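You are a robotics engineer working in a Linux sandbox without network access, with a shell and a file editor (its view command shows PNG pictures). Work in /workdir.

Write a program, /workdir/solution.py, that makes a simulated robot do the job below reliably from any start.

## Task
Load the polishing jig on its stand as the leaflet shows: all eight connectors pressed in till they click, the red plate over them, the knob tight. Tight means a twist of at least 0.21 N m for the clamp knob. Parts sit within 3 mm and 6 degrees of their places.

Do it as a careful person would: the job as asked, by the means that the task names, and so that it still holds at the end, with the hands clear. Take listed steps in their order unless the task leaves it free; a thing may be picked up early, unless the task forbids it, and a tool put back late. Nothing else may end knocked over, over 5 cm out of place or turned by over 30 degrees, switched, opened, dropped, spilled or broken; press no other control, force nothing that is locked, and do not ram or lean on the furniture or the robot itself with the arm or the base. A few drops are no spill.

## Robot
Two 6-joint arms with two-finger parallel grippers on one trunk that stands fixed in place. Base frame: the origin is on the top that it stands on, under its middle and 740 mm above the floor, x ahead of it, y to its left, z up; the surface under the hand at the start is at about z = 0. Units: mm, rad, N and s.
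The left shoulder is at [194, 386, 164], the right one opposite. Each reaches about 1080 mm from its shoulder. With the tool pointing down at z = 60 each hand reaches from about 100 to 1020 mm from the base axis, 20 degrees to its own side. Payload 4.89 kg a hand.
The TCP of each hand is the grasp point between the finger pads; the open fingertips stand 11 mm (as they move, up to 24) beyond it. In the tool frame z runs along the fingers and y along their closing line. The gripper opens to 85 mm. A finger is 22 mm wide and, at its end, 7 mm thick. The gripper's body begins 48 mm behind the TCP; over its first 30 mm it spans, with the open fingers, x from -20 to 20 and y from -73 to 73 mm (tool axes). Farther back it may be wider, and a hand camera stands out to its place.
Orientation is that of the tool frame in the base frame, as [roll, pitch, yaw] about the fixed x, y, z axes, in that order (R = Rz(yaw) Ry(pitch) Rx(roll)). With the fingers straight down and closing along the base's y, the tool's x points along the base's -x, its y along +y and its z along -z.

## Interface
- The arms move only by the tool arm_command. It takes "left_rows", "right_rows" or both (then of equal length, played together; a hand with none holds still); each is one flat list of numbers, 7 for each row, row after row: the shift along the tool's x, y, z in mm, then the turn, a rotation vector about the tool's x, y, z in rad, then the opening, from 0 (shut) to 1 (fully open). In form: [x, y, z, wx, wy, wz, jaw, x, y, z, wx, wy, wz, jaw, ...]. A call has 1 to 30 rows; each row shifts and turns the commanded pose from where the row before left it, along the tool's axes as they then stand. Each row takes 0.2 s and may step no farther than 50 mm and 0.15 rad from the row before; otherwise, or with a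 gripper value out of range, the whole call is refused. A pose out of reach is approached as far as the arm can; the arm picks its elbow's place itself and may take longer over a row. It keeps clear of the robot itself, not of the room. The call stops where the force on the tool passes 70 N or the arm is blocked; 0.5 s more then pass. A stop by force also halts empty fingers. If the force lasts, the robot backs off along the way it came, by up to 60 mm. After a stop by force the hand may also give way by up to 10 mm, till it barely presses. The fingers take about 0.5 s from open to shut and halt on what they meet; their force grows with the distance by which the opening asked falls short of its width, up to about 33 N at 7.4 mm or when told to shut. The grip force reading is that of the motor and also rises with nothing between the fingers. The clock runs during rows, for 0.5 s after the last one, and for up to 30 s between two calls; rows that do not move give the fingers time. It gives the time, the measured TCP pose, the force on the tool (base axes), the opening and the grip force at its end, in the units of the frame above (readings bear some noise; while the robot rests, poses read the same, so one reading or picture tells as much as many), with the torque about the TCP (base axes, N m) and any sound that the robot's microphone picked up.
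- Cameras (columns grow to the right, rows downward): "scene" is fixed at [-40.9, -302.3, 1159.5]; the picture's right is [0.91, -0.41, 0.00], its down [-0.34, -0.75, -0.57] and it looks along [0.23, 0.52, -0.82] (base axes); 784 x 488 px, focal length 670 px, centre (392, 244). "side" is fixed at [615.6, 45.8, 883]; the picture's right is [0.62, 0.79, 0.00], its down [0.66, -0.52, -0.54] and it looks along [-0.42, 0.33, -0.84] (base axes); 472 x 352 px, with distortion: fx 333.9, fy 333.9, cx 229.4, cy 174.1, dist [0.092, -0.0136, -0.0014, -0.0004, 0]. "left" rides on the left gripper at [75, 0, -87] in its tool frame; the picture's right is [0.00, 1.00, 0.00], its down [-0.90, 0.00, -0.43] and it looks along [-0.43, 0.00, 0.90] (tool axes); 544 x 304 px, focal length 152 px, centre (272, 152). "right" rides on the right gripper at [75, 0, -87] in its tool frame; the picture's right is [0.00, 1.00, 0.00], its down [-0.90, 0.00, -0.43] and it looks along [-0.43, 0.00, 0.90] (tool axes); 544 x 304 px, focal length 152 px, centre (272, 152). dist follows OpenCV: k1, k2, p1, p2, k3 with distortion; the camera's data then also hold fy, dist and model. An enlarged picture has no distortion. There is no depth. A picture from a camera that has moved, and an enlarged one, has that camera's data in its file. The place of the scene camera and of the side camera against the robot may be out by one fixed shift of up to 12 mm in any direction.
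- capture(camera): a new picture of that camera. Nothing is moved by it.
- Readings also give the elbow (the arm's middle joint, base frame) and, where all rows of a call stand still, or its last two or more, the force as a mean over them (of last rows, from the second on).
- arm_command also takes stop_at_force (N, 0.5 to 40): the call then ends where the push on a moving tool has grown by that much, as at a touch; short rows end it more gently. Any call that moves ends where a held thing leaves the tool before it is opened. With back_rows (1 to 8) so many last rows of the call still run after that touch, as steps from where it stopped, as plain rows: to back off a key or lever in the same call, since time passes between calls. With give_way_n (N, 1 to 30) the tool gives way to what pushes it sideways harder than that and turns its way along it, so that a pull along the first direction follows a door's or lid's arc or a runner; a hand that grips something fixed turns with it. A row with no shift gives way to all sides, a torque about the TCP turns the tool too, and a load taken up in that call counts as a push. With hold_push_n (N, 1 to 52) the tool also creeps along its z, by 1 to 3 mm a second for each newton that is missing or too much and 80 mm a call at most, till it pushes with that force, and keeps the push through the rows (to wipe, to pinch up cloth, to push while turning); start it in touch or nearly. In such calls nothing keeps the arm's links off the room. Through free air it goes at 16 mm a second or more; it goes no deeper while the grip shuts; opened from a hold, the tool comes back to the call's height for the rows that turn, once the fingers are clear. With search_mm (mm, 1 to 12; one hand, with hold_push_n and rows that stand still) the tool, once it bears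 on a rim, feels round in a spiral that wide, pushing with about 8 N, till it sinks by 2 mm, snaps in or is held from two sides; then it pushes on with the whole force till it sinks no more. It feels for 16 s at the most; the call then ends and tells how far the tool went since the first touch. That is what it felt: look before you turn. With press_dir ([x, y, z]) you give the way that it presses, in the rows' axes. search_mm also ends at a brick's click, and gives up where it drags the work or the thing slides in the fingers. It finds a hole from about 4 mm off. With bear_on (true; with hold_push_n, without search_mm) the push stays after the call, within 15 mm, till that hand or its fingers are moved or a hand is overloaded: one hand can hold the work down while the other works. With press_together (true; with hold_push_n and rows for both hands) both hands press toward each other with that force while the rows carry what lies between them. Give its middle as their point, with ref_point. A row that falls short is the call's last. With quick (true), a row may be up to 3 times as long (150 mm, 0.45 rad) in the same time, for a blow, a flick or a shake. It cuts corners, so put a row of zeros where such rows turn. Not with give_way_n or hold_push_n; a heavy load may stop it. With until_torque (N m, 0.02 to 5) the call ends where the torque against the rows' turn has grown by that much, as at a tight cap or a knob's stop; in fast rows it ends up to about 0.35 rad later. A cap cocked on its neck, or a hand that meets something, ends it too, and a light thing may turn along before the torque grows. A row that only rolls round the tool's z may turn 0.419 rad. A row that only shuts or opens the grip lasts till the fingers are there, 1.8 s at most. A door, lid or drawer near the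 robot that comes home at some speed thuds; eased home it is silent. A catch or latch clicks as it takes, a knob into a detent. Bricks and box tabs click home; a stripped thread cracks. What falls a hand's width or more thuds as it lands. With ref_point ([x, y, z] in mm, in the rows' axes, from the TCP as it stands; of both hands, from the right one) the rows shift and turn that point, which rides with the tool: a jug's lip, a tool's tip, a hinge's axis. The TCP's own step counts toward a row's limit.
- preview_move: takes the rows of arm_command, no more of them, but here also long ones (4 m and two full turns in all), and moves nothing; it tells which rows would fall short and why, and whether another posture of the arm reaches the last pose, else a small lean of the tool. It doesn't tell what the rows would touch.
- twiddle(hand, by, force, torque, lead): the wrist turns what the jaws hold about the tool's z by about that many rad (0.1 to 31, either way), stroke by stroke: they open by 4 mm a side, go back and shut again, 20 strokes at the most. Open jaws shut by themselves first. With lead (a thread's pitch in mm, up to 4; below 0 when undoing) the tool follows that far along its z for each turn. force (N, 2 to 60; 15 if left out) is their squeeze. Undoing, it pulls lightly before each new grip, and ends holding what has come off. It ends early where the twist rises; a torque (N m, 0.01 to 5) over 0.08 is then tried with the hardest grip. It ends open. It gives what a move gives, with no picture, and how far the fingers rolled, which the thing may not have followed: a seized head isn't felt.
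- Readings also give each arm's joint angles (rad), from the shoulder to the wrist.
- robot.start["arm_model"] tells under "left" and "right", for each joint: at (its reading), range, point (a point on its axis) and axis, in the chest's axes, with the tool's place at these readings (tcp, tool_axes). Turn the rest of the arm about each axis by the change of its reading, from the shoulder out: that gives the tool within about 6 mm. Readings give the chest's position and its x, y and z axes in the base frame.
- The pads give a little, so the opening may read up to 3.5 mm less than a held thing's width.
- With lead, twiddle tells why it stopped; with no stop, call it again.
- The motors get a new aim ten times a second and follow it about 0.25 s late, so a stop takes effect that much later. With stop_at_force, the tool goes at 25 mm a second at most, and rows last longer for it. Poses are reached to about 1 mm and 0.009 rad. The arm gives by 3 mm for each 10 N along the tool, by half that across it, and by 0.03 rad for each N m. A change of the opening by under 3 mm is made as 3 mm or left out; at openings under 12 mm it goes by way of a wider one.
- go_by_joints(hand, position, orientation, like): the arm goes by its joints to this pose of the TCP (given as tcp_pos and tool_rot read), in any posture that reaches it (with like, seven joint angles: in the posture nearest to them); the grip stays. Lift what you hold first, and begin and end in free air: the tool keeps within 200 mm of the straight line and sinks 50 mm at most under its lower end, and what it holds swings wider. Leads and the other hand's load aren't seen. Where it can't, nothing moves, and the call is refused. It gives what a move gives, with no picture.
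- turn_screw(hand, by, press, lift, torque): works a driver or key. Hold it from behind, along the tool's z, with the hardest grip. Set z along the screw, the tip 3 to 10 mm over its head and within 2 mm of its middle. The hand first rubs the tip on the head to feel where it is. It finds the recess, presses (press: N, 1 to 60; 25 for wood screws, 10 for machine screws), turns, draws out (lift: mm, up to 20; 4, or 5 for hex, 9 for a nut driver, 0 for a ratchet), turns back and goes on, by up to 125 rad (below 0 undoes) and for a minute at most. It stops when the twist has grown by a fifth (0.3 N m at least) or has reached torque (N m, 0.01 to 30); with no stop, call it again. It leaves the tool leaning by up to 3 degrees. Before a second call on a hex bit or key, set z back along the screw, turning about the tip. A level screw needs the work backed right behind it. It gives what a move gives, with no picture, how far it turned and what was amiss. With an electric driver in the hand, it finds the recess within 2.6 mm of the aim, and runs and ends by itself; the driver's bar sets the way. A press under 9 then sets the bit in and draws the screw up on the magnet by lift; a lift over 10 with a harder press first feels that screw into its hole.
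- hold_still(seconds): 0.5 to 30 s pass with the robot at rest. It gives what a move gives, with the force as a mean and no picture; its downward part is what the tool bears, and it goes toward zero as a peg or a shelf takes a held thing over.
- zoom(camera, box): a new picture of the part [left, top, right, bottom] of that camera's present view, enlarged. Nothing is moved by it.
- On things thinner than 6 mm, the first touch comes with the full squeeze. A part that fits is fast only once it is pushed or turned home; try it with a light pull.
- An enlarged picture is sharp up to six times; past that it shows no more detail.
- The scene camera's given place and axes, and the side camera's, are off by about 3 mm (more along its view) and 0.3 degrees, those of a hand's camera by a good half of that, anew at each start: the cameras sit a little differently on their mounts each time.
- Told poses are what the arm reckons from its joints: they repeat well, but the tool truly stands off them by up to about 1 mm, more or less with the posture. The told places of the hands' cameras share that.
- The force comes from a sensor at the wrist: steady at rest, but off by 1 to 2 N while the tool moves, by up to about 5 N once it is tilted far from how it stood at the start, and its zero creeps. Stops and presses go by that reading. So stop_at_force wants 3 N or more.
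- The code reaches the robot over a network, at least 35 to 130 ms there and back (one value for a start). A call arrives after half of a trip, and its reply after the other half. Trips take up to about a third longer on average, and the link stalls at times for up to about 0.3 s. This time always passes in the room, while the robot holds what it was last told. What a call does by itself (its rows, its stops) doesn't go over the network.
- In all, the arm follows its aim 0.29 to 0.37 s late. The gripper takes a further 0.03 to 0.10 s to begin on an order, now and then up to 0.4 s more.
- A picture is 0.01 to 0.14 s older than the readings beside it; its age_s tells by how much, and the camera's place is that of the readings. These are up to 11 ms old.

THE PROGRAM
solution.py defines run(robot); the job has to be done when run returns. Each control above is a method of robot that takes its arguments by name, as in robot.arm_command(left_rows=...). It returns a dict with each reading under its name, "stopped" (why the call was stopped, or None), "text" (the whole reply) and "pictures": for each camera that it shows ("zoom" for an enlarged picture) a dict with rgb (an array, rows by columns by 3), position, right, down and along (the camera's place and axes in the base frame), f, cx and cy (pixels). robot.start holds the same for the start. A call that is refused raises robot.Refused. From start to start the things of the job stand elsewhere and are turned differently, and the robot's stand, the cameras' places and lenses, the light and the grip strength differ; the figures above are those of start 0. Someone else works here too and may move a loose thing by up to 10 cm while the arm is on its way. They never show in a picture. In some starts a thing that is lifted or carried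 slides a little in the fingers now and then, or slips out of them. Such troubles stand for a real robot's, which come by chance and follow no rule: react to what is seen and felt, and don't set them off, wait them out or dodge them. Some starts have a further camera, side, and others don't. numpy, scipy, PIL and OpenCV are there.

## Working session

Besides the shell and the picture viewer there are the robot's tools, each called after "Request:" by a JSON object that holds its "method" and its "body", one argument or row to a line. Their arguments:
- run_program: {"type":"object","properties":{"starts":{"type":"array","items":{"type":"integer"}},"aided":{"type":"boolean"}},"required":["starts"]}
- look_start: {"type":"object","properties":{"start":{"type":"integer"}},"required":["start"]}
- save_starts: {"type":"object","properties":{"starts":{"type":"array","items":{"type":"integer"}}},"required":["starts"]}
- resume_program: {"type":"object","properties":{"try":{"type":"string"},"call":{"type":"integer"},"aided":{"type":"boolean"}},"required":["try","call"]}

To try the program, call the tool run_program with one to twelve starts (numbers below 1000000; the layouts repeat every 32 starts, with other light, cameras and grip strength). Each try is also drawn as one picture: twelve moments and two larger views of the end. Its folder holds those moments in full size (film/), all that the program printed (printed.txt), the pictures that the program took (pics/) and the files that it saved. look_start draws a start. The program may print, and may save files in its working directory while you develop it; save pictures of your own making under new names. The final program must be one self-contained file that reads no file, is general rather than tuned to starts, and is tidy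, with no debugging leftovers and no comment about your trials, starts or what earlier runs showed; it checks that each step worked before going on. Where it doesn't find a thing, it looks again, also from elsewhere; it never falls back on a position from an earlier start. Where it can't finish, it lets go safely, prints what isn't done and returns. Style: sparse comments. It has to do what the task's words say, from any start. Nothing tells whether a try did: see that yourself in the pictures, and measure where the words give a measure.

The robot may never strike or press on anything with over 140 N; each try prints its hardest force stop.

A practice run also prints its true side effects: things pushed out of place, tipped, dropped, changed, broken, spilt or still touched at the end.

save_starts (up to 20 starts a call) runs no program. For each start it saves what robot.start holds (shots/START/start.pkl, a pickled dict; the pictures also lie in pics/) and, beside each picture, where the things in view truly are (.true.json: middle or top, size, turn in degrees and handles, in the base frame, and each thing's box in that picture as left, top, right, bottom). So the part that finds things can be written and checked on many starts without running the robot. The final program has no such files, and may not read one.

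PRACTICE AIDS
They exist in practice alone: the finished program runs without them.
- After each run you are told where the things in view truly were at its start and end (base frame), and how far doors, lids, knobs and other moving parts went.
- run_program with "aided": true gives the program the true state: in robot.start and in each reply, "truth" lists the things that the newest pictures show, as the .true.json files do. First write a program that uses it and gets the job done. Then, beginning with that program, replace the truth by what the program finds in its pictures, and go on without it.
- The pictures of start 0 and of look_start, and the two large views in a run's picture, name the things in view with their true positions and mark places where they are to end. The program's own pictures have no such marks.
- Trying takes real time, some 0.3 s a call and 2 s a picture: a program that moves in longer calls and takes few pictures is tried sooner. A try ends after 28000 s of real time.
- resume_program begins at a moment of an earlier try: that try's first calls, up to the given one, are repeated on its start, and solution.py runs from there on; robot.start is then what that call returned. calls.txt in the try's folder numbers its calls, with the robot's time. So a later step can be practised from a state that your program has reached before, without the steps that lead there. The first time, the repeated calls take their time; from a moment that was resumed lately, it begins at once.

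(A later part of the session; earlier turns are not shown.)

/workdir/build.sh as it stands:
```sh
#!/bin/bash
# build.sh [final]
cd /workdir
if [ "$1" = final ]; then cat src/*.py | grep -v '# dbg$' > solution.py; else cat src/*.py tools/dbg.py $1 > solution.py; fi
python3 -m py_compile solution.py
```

Request:
{"method": "run_program", "body": {
  "starts": [44,45,46,47,48,49,50,51,52,53]
}}

```text
start 44: the program ran to its end; ended at 1212 s after 983 calls; force stops 0; side effects: none; picture: runs/026_start44/film.png
truly, at the start (base frame, mm): eight-port jig middle [168.0, 638.0, 34.0], turned 67.0 degrees; hold-down plate middle [344.0, 595.0, 11.0], turned -79.0 degrees; clamp knob middle [298.0, 268.0, 10.0], turned 159.0 degrees; unpolished connector middle [172.0, 310.0, 44.0], turned -112.0 degrees; unpolished connector middle [161.0, 282.0, 44.0], turned -112.0 degrees; unpolished connector middle [149.0, 255.0, 44.0], turned -112.0 degrees; unpolished connector middle [138.0, 227.0, 44.0], turned -112.0 degrees; unpolished connector middle [217.0, 292.0, 44.0], turned -112.0 degrees; unpolished connector middle [205.0, 264.0, 44.0], turned -112.0 degrees; unpolished connector middle [194.0, 236.0, 44.0], turned -112.0 degrees; unpolished connector middle [183.0, 209.0, 44.0], turned -112.0 degrees; plug saddle middle [340.0, -125.0, 18.0], turned -92.0 degrees; clamp bar middle [420.0, -125.0, 10.0], turned -89.0 degrees; plug saddle middle [255.0, -125.0, 18.0], turned -88.0 degrees; connector holder middle [177.0, 259.0, 13.0], turned -112.0 degrees
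truly, at the end (base frame, mm): eight-port jig middle [300.0, 420.0, 56.0], turned -91.0 degrees; hold-down plate middle [300.0, 420.0, 66.0], turned -91.0 degrees; clamp knob middle [300.0, 420.0, 87.0], turned -173.0 degrees; unpolished connector middle [340.0, 420.0, 58.0], turned -91.0 degrees; unpolished connector middle [328.0, 391.0, 58.0], turned -91.0 degrees; unpolished connector middle [300.0, 460.0, 58.0], turned 89.0 degrees; unpolished connector middle [272.0, 449.0, 58.0], turned 89.0 degrees; unpolished connector middle [329.0, 448.0, 58.0], turned 89.0 degrees; unpolished connector middle [300.0, 380.0, 58.0], turned -90.0 degrees; unpolished connector middle [260.0, 420.0, 58.0], turned -91.0 degrees; unpolished connector middle [272.0, 392.0, 58.0], turned -91.0 degrees; connector holder middle [177.0, 259.0, 13.0], turned -112.0 degrees; fixture base middle [300.0, -370.0, 57.0], turned -90.0 degrees; leaflet middle [610.0, 463.0, 133.0], turned -88.0 degrees; plug saddle middle [340.0, -125.0, 18.0], turned -92.0 degrees; plug saddle middle [255.0, -125.0, 18.0], turned -88.0 degrees
The jig is loaded and its knob is tight.

start 45: the program ran to its end; ended at 1350 s after 1006 calls; force stops 0; side effects: none; picture: runs/026_start45/film.png
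truly, at the start (base frame, mm): eight-port jig middle [231.0, 611.0, 34.0], turned 85.0 degrees; hold-down plate middle [373.0, 637.0, 11.0], turned -168.0 degrees; clamp knob middle [436.0, 415.0, 10.0], turned -30.0 degrees; unpolished connector middle [256.0, 253.0, 44.0], turned -91.0 degrees; unpolished connector middle [256.0, 223.0, 44.0], turned -91.0 degrees; unpolished connector middle [255.0, 193.0, 44.0], turned -91.0 degrees; unpolished connector middle [255.0, 163.0, 44.0], turned -91.0 degrees; unpolished connector middle [304.0, 253.0, 44.0], turned -91.0 degrees; unpolished connector middle [304.0, 223.0, 44.0], turned -91.0 degrees; unpolished connector middle [303.0, 193.0, 44.0], turned -91.0 degrees; unpolished connector middle [303.0, 163.0, 44.0], turned -91.0 degrees; clamp bar middle [420.0, -125.0, 10.0], turned -89.0 degrees; plug saddle middle [340.0, -125.0, 18.0], turned -92.0 degrees; leaflet middle [626.0, 441.0, 133.0], turned -89.0 degrees; connector holder middle [279.0, 208.0, 13.0], turned -91.0 degrees; plug saddle middle [255.0, -125.0, 18.0], turned -88.0 degrees
truly, at the end (base frame, mm): eight-port jig middle [299.0, 421.0, 56.0], turned -90.0 degrees; hold-down plate middle [299.0, 421.0, 66.0], turned -136.0 degrees; clamp knob middle [299.0, 421.0, 87.0], turned -92.0 degrees; unpolished connector middle [271.0, 392.0, 58.0], turned -90.0 degrees; unpolished connector middle [328.0, 392.0, 58.0], turned 90.0 degrees; unpolished connector middle [339.0, 420.0, 58.0], turned 90.0 degrees; unpolished connector middle [299.0, 381.0, 58.0], turned 90.0 degrees; unpolished connector middle [259.0, 421.0, 58.0], turned 90.0 degrees; unpolished connector middle [271.0, 449.0, 58.0], turned -91.0 degrees; unpolished connector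 middle [328.0, 449.0, 58.0], turned -90.0 degrees; unpolished connector middle [299.0, 461.0, 58.0], turned 90.0 degrees; connector holder middle [279.0, 208.0, 13.0], turned -91.0 degrees; fixture base middle [300.0, -370.0, 57.0], turned -90.0 degrees; leaflet middle [626.0, 441.0, 133.0], turned -89.0 degrees; plug saddle middle [340.0, -125.0, 18.0], turned -92.0 degrees; plug saddle middle [255.0, -125.0, 18.0], turned -88.0 degrees
The jig is loaded and its knob is tight.

start 46: the program ran to its end; ended at 809 s after 616 calls; force stops 0; side effects: none; picture: runs/026_start46/film.png
truly, at the start (base frame, mm): eight-port jig middle [18.0, -180.0, 34.0], turned -163.0 degrees; hold-down plate middle [87.0, 78.0, 11.0], turned -42.0 degrees; clamp knob middle [253.0, -146.0, 10.0], turned -110.0 degrees; unpolished connector middle [338.0, -306.0, 44.0], turned -40.0 degrees; unpolished connector middle [361.0, -326.0, 44.0], turned -40.0 degrees; unpolished connector middle [384.0, -345.0, 44.0], turned -40.0 degrees; unpolished connector middle [407.0, -364.0, 44.0], turned -40.0 degrees; unpolished connector middle [369.0, -270.0, 44.0], turned -40.0 degrees; unpolished connector middle [392.0, -289.0, 44.0], turned -40.0 degrees; unpolished connector middle [415.0, -308.0, 44.0], turned -40.0 degrees; unpolished connector middle [438.0, -328.0, 44.0], turned -40.0 degrees; leaflet middle [479.0, -48.0, 133.0], turned -41.0 degrees; connector holder middle [388.0, -317.0, 13.0], turned -40.0 degrees; plug saddle middle [552.0, -615.0, 18.0], turned -43.0 degrees
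truly, at the end (base frame, mm): eight-port jig middle [198.0, -198.0, 56.0], turned -46.0 degrees; hold-down plate middle [198.0, -198.0, 66.0], turned -91.0 degrees; clamp knob middle [198.0, -198.0, 87.0], turned -140.0 degrees; unpolished connector middle [158.0, -198.0, 58.0], turned -45.0 degrees; unpolished connector middle [238.0, -198.0, 58.0], turned -46.0 degrees; unpolished connector middle [226.0, -227.0, 58.0], turned -46.0 degrees; unpolished connector middle [198.0, -238.0, 58.0], turned 135.0 degrees; unpolished connector middle [170.0, -226.0, 58.0], turned 135.0 degrees; unpolished connector middle [227.0, -170.0, 58.0], turned -45.0 degrees; unpolished connector middle [199.0, -158.0, 58.0], turned -45.0 degrees; unpolished connector middle [170.0, -169.0, 58.0], turned -45.0 degrees; leaflet middle [570.0, 344.0, 133.0], turned 135.0 degrees; connector holder middle [388.0, -317.0, 13.0], turned -40.0 degrees; leaflet middle [479.0, -48.0, 133.0], turned -41.0 degrees
The jig is loaded and its knob is tight.

start 47: the program ran to its end; ended at 1789 s after 1441 calls; force stops 0; side effects: none; picture: runs/026_start47/film.png
truly, at the start (base frame, mm): eight-port jig middle [316.0, 668.0, 34.0], turned 165.0 degrees; hold-down plate middle [366.0, 502.0, 11.0], turned -66.0 degrees; clamp knob middle [343.0, 373.0, 10.0], turned -145.0 degrees; unpolished connector middle [353.0, 299.0, 44.0], turned -118.0 degrees; unpolished connector middle [338.0, 272.0, 44.0], turned -118.0 degrees; unpolished connector middle [324.0, 246.0, 44.0], turned -118.0 degrees; unpolished connector middle [310.0, 220.0, 44.0], turned -118.0 degrees; unpolished connector middle [395.0, 276.0, 44.0], turned -118.0 degrees; unpolished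 connector middle [381.0, 250.0, 44.0], turned -118.0 degrees; unpolished connector middle [367.0, 223.0, 44.0], turned -118.0 degrees; unpolished connector middle [352.0, 197.0, 44.0], turned -118.0 degrees; leaflet middle [569.0, 470.0, 133.0], turned -90.0 degrees; clamp bar middle [370.0, -75.0, 10.0], turned -89.0 degrees; plug saddle middle [290.0, -75.0, 18.0], turned -92.0 degrees; connector holder middle [353.0, 248.0, 13.0], turned -118.0 degrees; plug saddle middle [205.0, -75.0, 18.0], turned -88.0 degrees
truly, at the end (base frame, mm): eight-port jig middle [250.0, 470.0, 56.0], turned -91.0 degrees; hold-down plate middle [250.0, 470.0, 66.0], turned 89.0 degrees; clamp knob middle [250.0, 470.0, 87.0], turned -41.0 degrees; unpolished connector middle [278.0, 441.0, 58.0], turned 89.0 degrees; unpolished connector middle [250.0, 510.0, 59.0], turned 90.0 degrees; unpolished connector middle [222.0, 498.0, 58.0], turned 89.0 degrees; unpolished connector middle [221.0, 442.0, 58.0], turned 90.0 degrees; unpolished connector middle [290.0, 470.0, 58.0], turned -91.0 degrees; unpolished connector middle [279.0, 498.0, 58.0], turned 89.0 degrees; unpolished connector middle [250.0, 430.0, 58.0], turned -91.0 degrees; unpolished connector middle [210.0, 470.0, 58.0], turned 89.0 degrees; connector holder middle [353.0, 248.0, 13.0], turned -118.0 degrees; fixture base middle [250.0, -320.0, 57.0], turned -90.0 degrees; leaflet middle [569.0, 470.0, 133.0], turned -90.0 degrees; leaflet middle [569.0, -320.0, 133.0], turned -90.0 degrees; orange field plug middle [352.0, -490.0, 14.0], turned -88.0 degrees
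The jig is loaded and its knob is tight.

start 48: the program ran to its end; ended at 897 s after 698 calls; force stops 0; side effects: none; picture: runs/026_start48/film.png
truly, at the start (base frame, mm): eight-port jig middle [147.0, 633.0, 34.0], turned -25.0 degrees; hold-down plate middle [370.0, 547.0, 11.0], turned 65.0 degrees; clamp knob middle [293.0, 92.0, 10.0], turned -109.0 degrees; unpolished connector middle [128.0, 214.0, 44.0], turned -76.0 degrees; unpolished connector middle [135.0, 185.0, 44.0], turned -76.0 degrees; unpolished connector middle [143.0, 156.0, 44.0], turned -76.0 degrees; unpolished connector middle [150.0, 127.0, 44.0], turned -76.0 degrees; unpolished connector middle [175.0, 226.0, 44.0], turned -76.0 degrees; unpolished connector middle [182.0, 197.0, 44.0], turned -76.0 degrees; unpolished connector middle [189.0, 168.0, 44.0], turned -76.0 degrees; unpolished connector middle [196.0, 139.0, 44.0], turned -76.0 degrees; leaflet middle [621.0, 409.0, 133.0], turned -91.0 degrees; clamp bar middle [420.0, -175.0, 10.0], turned -89.0 degrees; plug saddle middle [340.0, -175.0, 18.0], turned -92.0 degrees; plug saddle middle [255.0, -175.0, 18.0], turned -88.0 degrees; connector holder middle [162.0, 176.0, 13.0], turned -76.0 degrees
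truly, at the end (base frame, mm): eight-port jig middle [300.0, 370.0, 56.0], turned -91.0 degrees; hold-down plate middle [300.0, 370.0, 67.0], turned 44.0 degrees; clamp knob middle [300.0, 370.0, 88.0], turned -61.0 degrees; unpolished connector middle [328.0, 341.0, 58.0], turned 90.0 degrees; unpolished connector middle [272.0, 342.0, 58.0], turned -91.0 degrees; unpolished connector middle [340.0, 370.0, 58.0], turned 89.0 degrees; unpolished connector middle [301.0, 410.0, 58.0], turned 90.0 degrees; unpolished connector middle [300.0, 330.0, 58.0], turned -91.0 degrees; unpolished connector middle [272.0, 399.0, 58.0], turned -91.0 degrees; unpolished connector middle [260.0, 370.0, 58.0], turned 89.0 degrees; unpolished connector middle [329.0, 398.0, 58.0], turned -90.0 degrees; leaflet middle [619.0, -420.0, 133.0], turned -90.0 degrees; connector holder middle [162.0, 176.0, 13.0], turned -76.0 degrees; leaflet middle [621.0, 409.0, 133.0], turned -91.0 degrees; clamp bar middle [420.0, -175.0, 10.0], turned -89.0 degrees; plug saddle middle [340.0, -175.0, 18.0], turned -92.0 degrees
The jig is loaded and its knob is tight.

start 49: the program ran to its end; ended at 932 s after 694 calls; force stops 0; side effects: none; picture: runs/026_start49/film.png
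truly, at the start (base frame, mm): eight-port jig middle [12.0, -264.0, 34.0], turned 131.0 degrees; hold-down plate middle [97.0, 151.0, 11.0], turned -48.0 degrees; clamp knob middle [398.0, -409.0, 10.0], turned -77.0 degrees; unpolished connector middle [367.0, -253.0, 44.0], turned -45.0 degrees; unpolished connector middle [388.0, -275.0, 44.0], turned -45.0 degrees; unpolished connector middle [409.0, -296.0, 44.0], turned -45.0 degrees; unpolished connector middle [430.0, -317.0, 44.0], turned -45.0 degrees; unpolished connector middle [401.0, -219.0, 44.0], turned -45.0 degrees; unpolished connector middle [422.0, -241.0, 44.0], turned -45.0 degrees; unpolished connector middle [443.0, -262.0, 44.0], turned -45.0 degrees; unpolished connector middle [464.0, -283.0, 44.0], turned -45.0 degrees; leaflet middle [448.0, -25.0, 133.0], turned -43.0 degrees; plug saddle middle [552.0, -615.0, 18.0], turned -43.0 degrees; plug saddle middle [612.0, -555.0, 18.0], turned -47.0 degrees; connector holder middle [415.0, -268.0, 13.0], turned -45.0 degrees; clamp bar middle [668.0, -498.0, 10.0], turned -44.0 degrees
truly, at the end (base frame, mm): eight-port jig middle [198.0, -198.0, 56.0], turned 134.0 degrees; hold-down plate middle [198.0, -198.0, 66.0], turned 44.0 degrees; clamp knob middle [198.0, -198.0, 87.0], turned -41.0 degrees; unpolished connector middle [198.0, -158.0, 58.0], turned -45.0 degrees; unpolished connector middle [170.0, -169.0, 59.0], turned -46.0 degrees; unpolished connector middle [226.0, -226.0, 58.0], turned -45.0 degrees; unpolished connector middle [198.0, -238.0, 58.0], turned 135.0 degrees; unpolished connector middle [169.0, -226.0, 58.0], turned 135.0 degrees; unpolished connector middle [227.0, -170.0, 58.0], turned -46.0 degrees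; unpolished connector middle [158.0, -197.0, 58.0], turned -45.0 degrees; unpolished connector middle [238.0, -198.0, 58.0], turned -46.0 degrees; connector holder middle [415.0, -268.0, 13.0], turned -45.0 degrees; leaflet middle [448.0, -25.0, 133.0], turned -43.0 degrees; leaflet middle [570.0, 344.0, 133.0], turned 135.0 degrees
The jig is loaded and its knob is tight.

start 50: the program ran to its end; ended at 954 s after 722 calls; force stops 0; side effects: none; picture: runs/026_start50/film.png
truly, at the start (base frame, mm): eight-port jig middle [292.0, 196.0, 34.0], turned 37.0 degrees; hold-down plate middle [420.0, -113.0, 11.0], turned 71.0 degrees; clamp knob middle [144.0, -305.0, 10.0], turned -47.0 degrees; unpolished connector middle [308.0, -257.0, 44.0], turned -104.0 degrees; unpolished connector middle [301.0, -286.0, 44.0], turned -104.0 degrees; unpolished connector middle [293.0, -315.0, 44.0], turned -104.0 degrees; unpolished connector middle [286.0, -344.0, 44.0], turned -104.0 degrees; unpolished connector middle [355.0, -268.0, 44.0], turned -104.0 degrees; unpolished connector middle [347.0, -297.0, 44.0], turned -104.0 degrees; unpolished connector middle [340.0, -327.0, 44.0], turned -104.0 degrees; unpolished connector middle [332.0, -356.0, 44.0], turned -104.0 degrees; leaflet middle [628.0, -84.0, 133.0], turned -90.0 degrees; clamp bar middle [420.0, -625.0, 10.0], turned -89.0 degrees; plug saddle middle [340.0, -625.0, 18.0], turned -92.0 degrees; connector holder middle [320.0, -306.0, 13.0], turned -104.0 degrees; plug saddle middle [255.0, -625.0, 18.0], turned -88.0 degrees
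truly, at the end (base frame, mm): eight-port jig middle [300.0, -80.0, 56.0], turned 89.0 degrees; hold-down plate middle [300.0, -80.0, 66.0], turned 89.0 degrees; clamp knob middle [300.0, -80.0, 87.0], turned 95.0 degrees; unpolished connector middle [300.0, -120.0, 58.0], turned -91.0 degrees; unpolished connector middle [271.0, -108.0, 58.0], turned -90.0 degrees; unpolished connector middle [300.0, -40.0, 58.0], turned -91.0 degrees; unpolished connector middle [272.0, -51.0, 58.0], turned 89.0 degrees; unpolished connector middle [328.0, -108.0, 58.0], turned -91.0 degrees; unpolished connector middle [329.0, -52.0, 58.0], turned -91.0 degrees; unpolished connector middle [340.0, -80.0, 58.0], turned -90.0 degrees; unpolished connector middle [260.0, -80.0, 58.0], turned -91.0 degrees; connector holder middle [320.0, -306.0, 13.0], turned -104.0 degrees; leaflet middle [628.0, -84.0, 133.0], turned -90.0 degrees
The jig is loaded and its knob is tight.

start 51: the program ran to its end; ended at 879 s after 675 calls; force stops 0; side effects: none; picture: runs/026_start51/film.png
truly, at the start (base frame, mm): eight-port jig middle [171.0, 625.0, 34.0], turned -2.0 degrees; hold-down plate middle [398.0, 629.0, 11.0], turned 113.0 degrees; clamp knob middle [311.0, 193.0, 10.0], turned -107.0 degrees; unpolished connector middle [182.0, 277.0, 44.0], turned -100.0 degrees; unpolished connector middle [177.0, 248.0, 44.0], turned -100.0 degrees; unpolished connector middle [172.0, 218.0, 44.0], turned -100.0 degrees; unpolished connector middle [166.0, 189.0, 44.0], turned -100.0 degrees; unpolished connector middle [229.0, 269.0, 44.0], turned -100.0 degrees; unpolished connector middle [224.0, 239.0, 44.0], turned -100.0 degrees; unpolished connector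 middle [219.0, 210.0, 44.0], turned -100.0 degrees; unpolished connector middle [214.0, 180.0, 44.0], turned -100.0 degrees; leaflet middle [608.0, 379.0, 133.0], turned -94.0 degrees; clamp bar middle [420.0, -125.0, 10.0], turned -89.0 degrees; plug saddle middle [340.0, -125.0, 18.0], turned -92.0 degrees; plug saddle middle [255.0, -125.0, 18.0], turned -88.0 degrees; connector holder middle [198.0, 229.0, 13.0], turned -100.0 degrees
truly, at the end (base frame, mm): eight-port jig middle [300.0, 420.0, 56.0], turned -90.0 degrees; hold-down plate middle [300.0, 420.0, 66.0], turned 90.0 degrees; clamp knob middle [300.0, 420.0, 87.0], turned -73.0 degrees; unpolished connector middle [328.0, 392.0, 58.0], turned -91.0 degrees; unpolished connector middle [340.0, 420.0, 58.0], turned -90.0 degrees; unpolished connector middle [300.0, 460.0, 58.0], turned 90.0 degrees; unpolished connector middle [300.0, 380.0, 58.0], turned 90.0 degrees; unpolished connector middle [328.0, 448.0, 58.0], turned -91.0 degrees; unpolished connector middle [272.0, 392.0, 58.0], turned -90.0 degrees; unpolished connector middle [272.0, 448.0, 58.0], turned -91.0 degrees; unpolished connector middle [260.0, 420.0, 58.0], turned 90.0 degrees; connector holder middle [198.0, 229.0, 13.0], turned -100.0 degrees; fixture base middle [300.0, -370.0, 57.0], turned -90.0 degrees; leaflet middle [608.0, 379.0, 133.0], turned -94.0 degrees; plug saddle middle [340.0, -125.0, 18.0], turned -92.0 degrees; plug saddle middle [255.0, -125.0, 18.0], turned -88.0 degrees
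The jig is loaded and its knob is tight.

start 52: the program ran to its end; ended at 1032 s after 797 calls; force stops 0; side effects: none; picture: runs/026_start52/film.png
truly, at the start (base frame, mm): eight-port jig middle [158.0, 697.0, 34.0], turned 84.0 degrees; hold-down plate middle [410.0, 665.0, 11.0], turned -48.0 degrees; clamp knob middle [260.0, 547.0, 10.0], turned 22.0 degrees; unpolished connector middle [163.0, 340.0, 44.0], turned -100.0 degrees; unpolished connector middle [158.0, 310.0, 44.0], turned -100.0 degrees; unpolished connector middle [153.0, 281.0, 44.0], turned -100.0 degrees; unpolished connector middle [148.0, 251.0, 44.0], turned -100.0 degrees; unpolished connector middle [211.0, 331.0, 44.0], turned -100.0 degrees; unpolished connector middle [206.0, 302.0, 44.0], turned -100.0 degrees; unpolished connector middle [200.0, 272.0, 44.0], turned -100.0 degrees; unpolished connector middle [195.0, 243.0, 44.0], turned -100.0 degrees; plug saddle middle [340.0, -125.0, 18.0], turned -92.0 degrees; clamp bar middle [420.0, -125.0, 10.0], turned -89.0 degrees; plug saddle middle [255.0, -125.0, 18.0], turned -88.0 degrees; connector holder middle [179.0, 291.0, 13.0], turned -100.0 degrees
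truly, at the end (base frame, mm): eight-port jig middle [300.0, 420.0, 56.0], turned 90.0 degrees; hold-down plate middle [300.0, 419.0, 66.0], turned -46.0 degrees; clamp knob middle [300.0, 420.0, 87.0], turned -90.0 degrees; unpolished connector middle [328.0, 391.0, 58.0], turned -91.0 degrees; unpolished connector middle [340.0, 419.0, 58.0], turned -90.0 degrees; unpolished connector middle [300.0, 460.0, 58.0], turned 89.0 degrees; unpolished connector middle [272.0, 448.0, 58.0], turned 89.0 degrees; unpolished connector middle [328.0, 448.0, 58.0], turned -91.0 degrees; unpolished connector middle [300.0, 380.0, 58.0], turned -90.0 degrees; unpolished connector middle [271.0, 392.0, 58.0], turned -90.0 degrees; unpolished connector middle [260.0, 420.0, 58.0], turned -90.0 degrees; connector holder middle [179.0, 291.0, 13.0], turned -100.0 degrees; fixture base middle [300.0, -370.0, 57.0], turned -90.0 degrees; leaflet middle [609.0, 441.0, 133.0], turned -91.0 degrees; plug saddle middle [340.0, -125.0, 18.0], turned -92.0 degrees; plug saddle middle [255.0, -125.0, 18.0], turned -88.0 degrees
The jig is loaded and its knob is tight.

start 53: the program ran to its end; ended at 851 s after 666 calls; force stops 0; side effects: none; picture: runs/026_start53/film.png
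truly, at the start (base frame, mm): eight-port jig middle [249.0, 553.0, 34.0], turned -18.0 degrees; hold-down plate middle [416.0, 442.0, 11.0], turned -95.0 degrees; clamp knob middle [288.0, 170.0, 10.0], turned -133.0 degrees; unpolished connector middle [162.0, 200.0, 44.0], turned -98.0 degrees; unpolished connector middle [158.0, 170.0, 44.0], turned -98.0 degrees; unpolished connector middle [154.0, 140.0, 44.0], turned -98.0 degrees; unpolished connector middle [150.0, 111.0, 44.0], turned -98.0 degrees; unpolished connector middle [210.0, 193.0, 44.0], turned -98.0 degrees; unpolished connector middle [206.0, 164.0, 44.0], turned -98.0 degrees; unpolished connector middle [202.0, 134.0, 44.0], turned -98.0 degrees; unpolished connector middle [198.0, 104.0, 44.0], turned -98.0 degrees; leaflet middle [619.0, 281.0, 133.0], turned -89.0 degrees; clamp bar middle [420.0, -225.0, 10.0], turned -89.0 degrees; plug saddle middle [340.0, -225.0, 18.0], turned -92.0 degrees; plug saddle middle [255.0, -225.0, 18.0], turned -88.0 degrees; connector holder middle [180.0, 152.0, 13.0], turned -98.0 degrees
truly, at the end (base frame, mm): eight-port jig middle [300.0, 320.0, 56.0], turned 89.0 degrees; hold-down plate middle [300.0, 320.0, 66.0], turned -91.0 degrees; clamp knob middle [300.0, 320.0, 87.0], turned -124.0 degrees; unpolished connector middle [272.0, 292.0, 58.0], turned 90.0 degrees; unpolished connector middle [328.0, 291.0, 58.0], turned 90.0 degrees; unpolished connector middle [301.0, 360.0, 59.0], turned 89.0 degrees; unpolished connector middle [272.0, 349.0, 58.0], turned -90.0 degrees; unpolished connector middle [260.0, 320.0, 58.0], turned -91.0 degrees; unpolished connector middle [329.0, 348.0, 58.0], turned -91.0 degrees; unpolished connector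 middle [300.0, 280.0, 58.0], turned -90.0 degrees; unpolished connector middle [340.0, 320.0, 58.0], turned 90.0 degrees; connector holder middle [180.0, 152.0, 13.0], turned -98.0 degrees; plug saddle middle [340.0, -225.0, 18.0], turned -92.0 degrees; plug saddle middle [255.0, -225.0, 18.0], turned -88.0 degrees; clamp bar middle [420.0, -225.0, 10.0], turned -89.0 degrees; leaflet middle [619.0, 281.0, 133.0], turned -89.0 degrees
The jig is loaded and its knob is tight.
```

```bash
cd /workdir; tools/sm 026; for s in 45 47; do echo == $s; tools/ev 026_start$s | grep -E 'STEP|SETBACK|STRAY|stray|set down|pushed' | cut -c1-130 | awk '!/STEP/{print}' | head -14; done; grep -h -E "^!.*stopped" runs/026_start*/log.txt | grep -v FORCE | grep -v -i torque | cut -c1-200 | head -5
```

```text
026_start44 snaps 8 presses 32 pushed 0 twist 0.38 n 4 thud 0 | load_jig the fingers missed the jig;load_connector the connector has shifted too far in the fingers;load_connector the connector doesn't go into its place;
026_start45 snaps 8 presses 13 pushed 0 twist 0.39 n 58 thud 2 | load_connector the connector slipped out of the fingers;load_connector the connector slipped out of the fingers;
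026_start46 snaps 8 presses 11 pushed 0 twist 0.39 n 7 thud 1 | load_plate the plate slipped out of the fingers;
026_start47 snaps 8 presses 31 pushed 1 twist 0.39 n 13 thud 0 | load_connector the connector slipped out of the fingers;load_connector the fingers missed the dropped connector;load_connector the connector has shifted too far in the fingers;
026_start48 snaps 8 presses 12 pushed 0 twist 0.36 n 36 thud 0 | 
026_start49 snaps 8 presses 13 pushed 0 twist 0.36 n 25 thud 0 | 
026_start50 snaps 8 presses 11 pushed 0 twist 0.33 n 38 thud 0 | 
026_start51 snaps 8 presses 12 pushed 0 twist 0.45 n 13 thud 1 | load_connector the connector slipped out of the fingers;
026_start52 snaps 8 presses 19 pushed 0 twist 0.44 n 38 thud 0 | 
026_start53 snaps 8 presses 11 pushed 0 twist 0.36 n 32 thud 0 | 
== 45
74:SETBACK load_connector the connector slipped out of the fingers
103:STRAY 3 [291.7 314.3 8.0 y33.6 t75.2] sc 0.90 n 1807 settled [291.7 314.3 4.2 y-131.6 t75.2] true 
136:  stray again 23 [290.5 313.8 4.2 y-131.7 t75.2] sc 0.95 n 76 true 
144:  gripped stray 8.0 [0.05 -0.04 -1.20 0.01 0.00 -0.00]
151:  set down [0.30 0.10 -2.25 0.00 0.00 0.00]
161:STRAY 3 [463.5 280.7 3.9 y-69.4 t89.1] sc 0.90 n 2396 settled [463.5 280.7 4.6 y0.1 t89.1] true 
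169:  stray again 28 [462.5 280.4 4.6 y0.2 t89.1] sc 0.95 n 76 true 
177:  gripped stray 8.0 [-0.30 0.44 -0.32 -0.00 0.00 0.01]
184:  set down [0.77 0.37 -2.90 0.01 0.00 0.00]
194:STRAY 3 [486.0 741.5 -0.0 y-125.6 t0.5] sc 0.87 n 1280 settled [486.1 741.4 0.0 y-125.6 t0.0] true 
199:  stray again 32 [486.0 740.9 0.0 y-131.8 t0.0] sc 0.73 n 93 true 
375:SETBACK load_connector the connector slipped out of the fingers
392:STRAY 3 [299.9 327.2 1.8 y2.7 t0.5] sc 0.87 n 1209 settled [299.9 327.3 0.0 y2.7 t0.0] true 
396:  stray again 52 [299.4 326.6 0.0 y3.0 t0.0] sc 0.69 n 91 true 
== 47
158:SETBACK load_connector the connector slipped out of the fingers
187:STRAY 3 [309.8 219.5 29.0 y-116.6 t88.3] sc 0.90 n 2331 settled [309.8 219.5 30.9 y-167.1 t88.3] true 
194:  stray again 38 [309.9 219.6 30.9 y-167.2 t88.3] sc 1.00 n 84 true 
202:  gripped stray 8.1 [0.11 0.26 -1.63 -0.00 -0.00 -0.00]
209:  set down [-0.25 -0.05 -1.65 0.00 0.00 0.00]
219:STRAY 3 [364.7 700.7 6.9 y60.1 t89.1] sc 0.91 n 2097 settled [364.7 700.7 4.6 y134.9 t89.1] true 
227:  stray again 43 [365.2 700.0 4.6 y134.8 t89.1] sc 0.80 n 98 true 
235:  gripped stray 0.0 [-0.26 -0.17 0.18 0.00 -0.00 -0.00]
239:SETBACK load_connector the fingers missed the dropped connector
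266:STRAY 3 [302.3 717.8 6.9 y17.6 t89.5] sc 0.90 n 2196 settled [302.3 717.8 4.4 y96.0 t89.5] true 
273:  stray again 56 [302.4 718.0 4.4 y95.9 t89.5] sc 0.81 n 78 true 
281:  gripped stray 8.1 [-0.46 -0.02 0.10 0.00 -0.00 -0.00]
288:  set down [-0.40 0.43 -4.10 -0.00 0.00 0.00]
298:STRAY 3 [210.2 650.3 2.2 y99.1 t0.3] sc 0.89 n 1124 settled [210.3 650.3 0.0 y99.1 t0.0] true 
! 108.7 l [280.4 347.0 147.5] f [-0.40 -0.30 0.20] tq [0.04 -0.07 0.00] w 0.0 {'stopped': 'row 15 (left hand): the held thing left the tool; the commanded pose is now the measured one', 'heard': 'thud
! 540.9 l [301.8 355.2 146.9] f [-1.30 1.20 -0.40] tq [-0.15 -0.19 0.03] w 0.0 {'stopped': 'row 17 (left hand): the held thing left the tool; the commanded pose is now the measured one', 'heard': 'thu
! 477.1 r [155.3 -96.4 138.8] f [0.40 1.40 0.40] tq [-0.20 0.08 -0.03] w 0.0 {'stopped': 'row 10 (right hand): the held thing left the tool; the commanded pose is now the measured one', 'heard': 'thud
! 213.7 l [309.6 220.1 148.7] f [1.50 1.30 -0.90] tq [-0.20 0.16 -0.09] w 0.0 {'stopped': 'row 4 (left hand): the held thing left the tool; the commanded pose is now the measured one'}
! 434.0 l [342.3 316.4 148.3] f [-0.30 0.70 0.90] tq [-0.10 -0.01 -0.04] w 0.0 {'stopped': 'row 16 (left hand): the held thing left the tool; the commanded pose is now the measured one', 'heard': 'thu
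```

```bash
cd /workdir && ls && ./build.sh final && wc -l solution.py && cmp solution.py out/final_a.py; python3 -m py_compile solution.py && grep -n "open(\|dbg\|imwrite\|pickle\|truth" solution.py | head
```

```text
__pycache__
build.sh
exp1.py
exp2.py
exp3.py
exp4.py
exp5.py
exp6.py
exp7.py
exp8.py
out
pics
runs
shim.py
shots
solution.py
src
start0
tools
1998 solution.py
```

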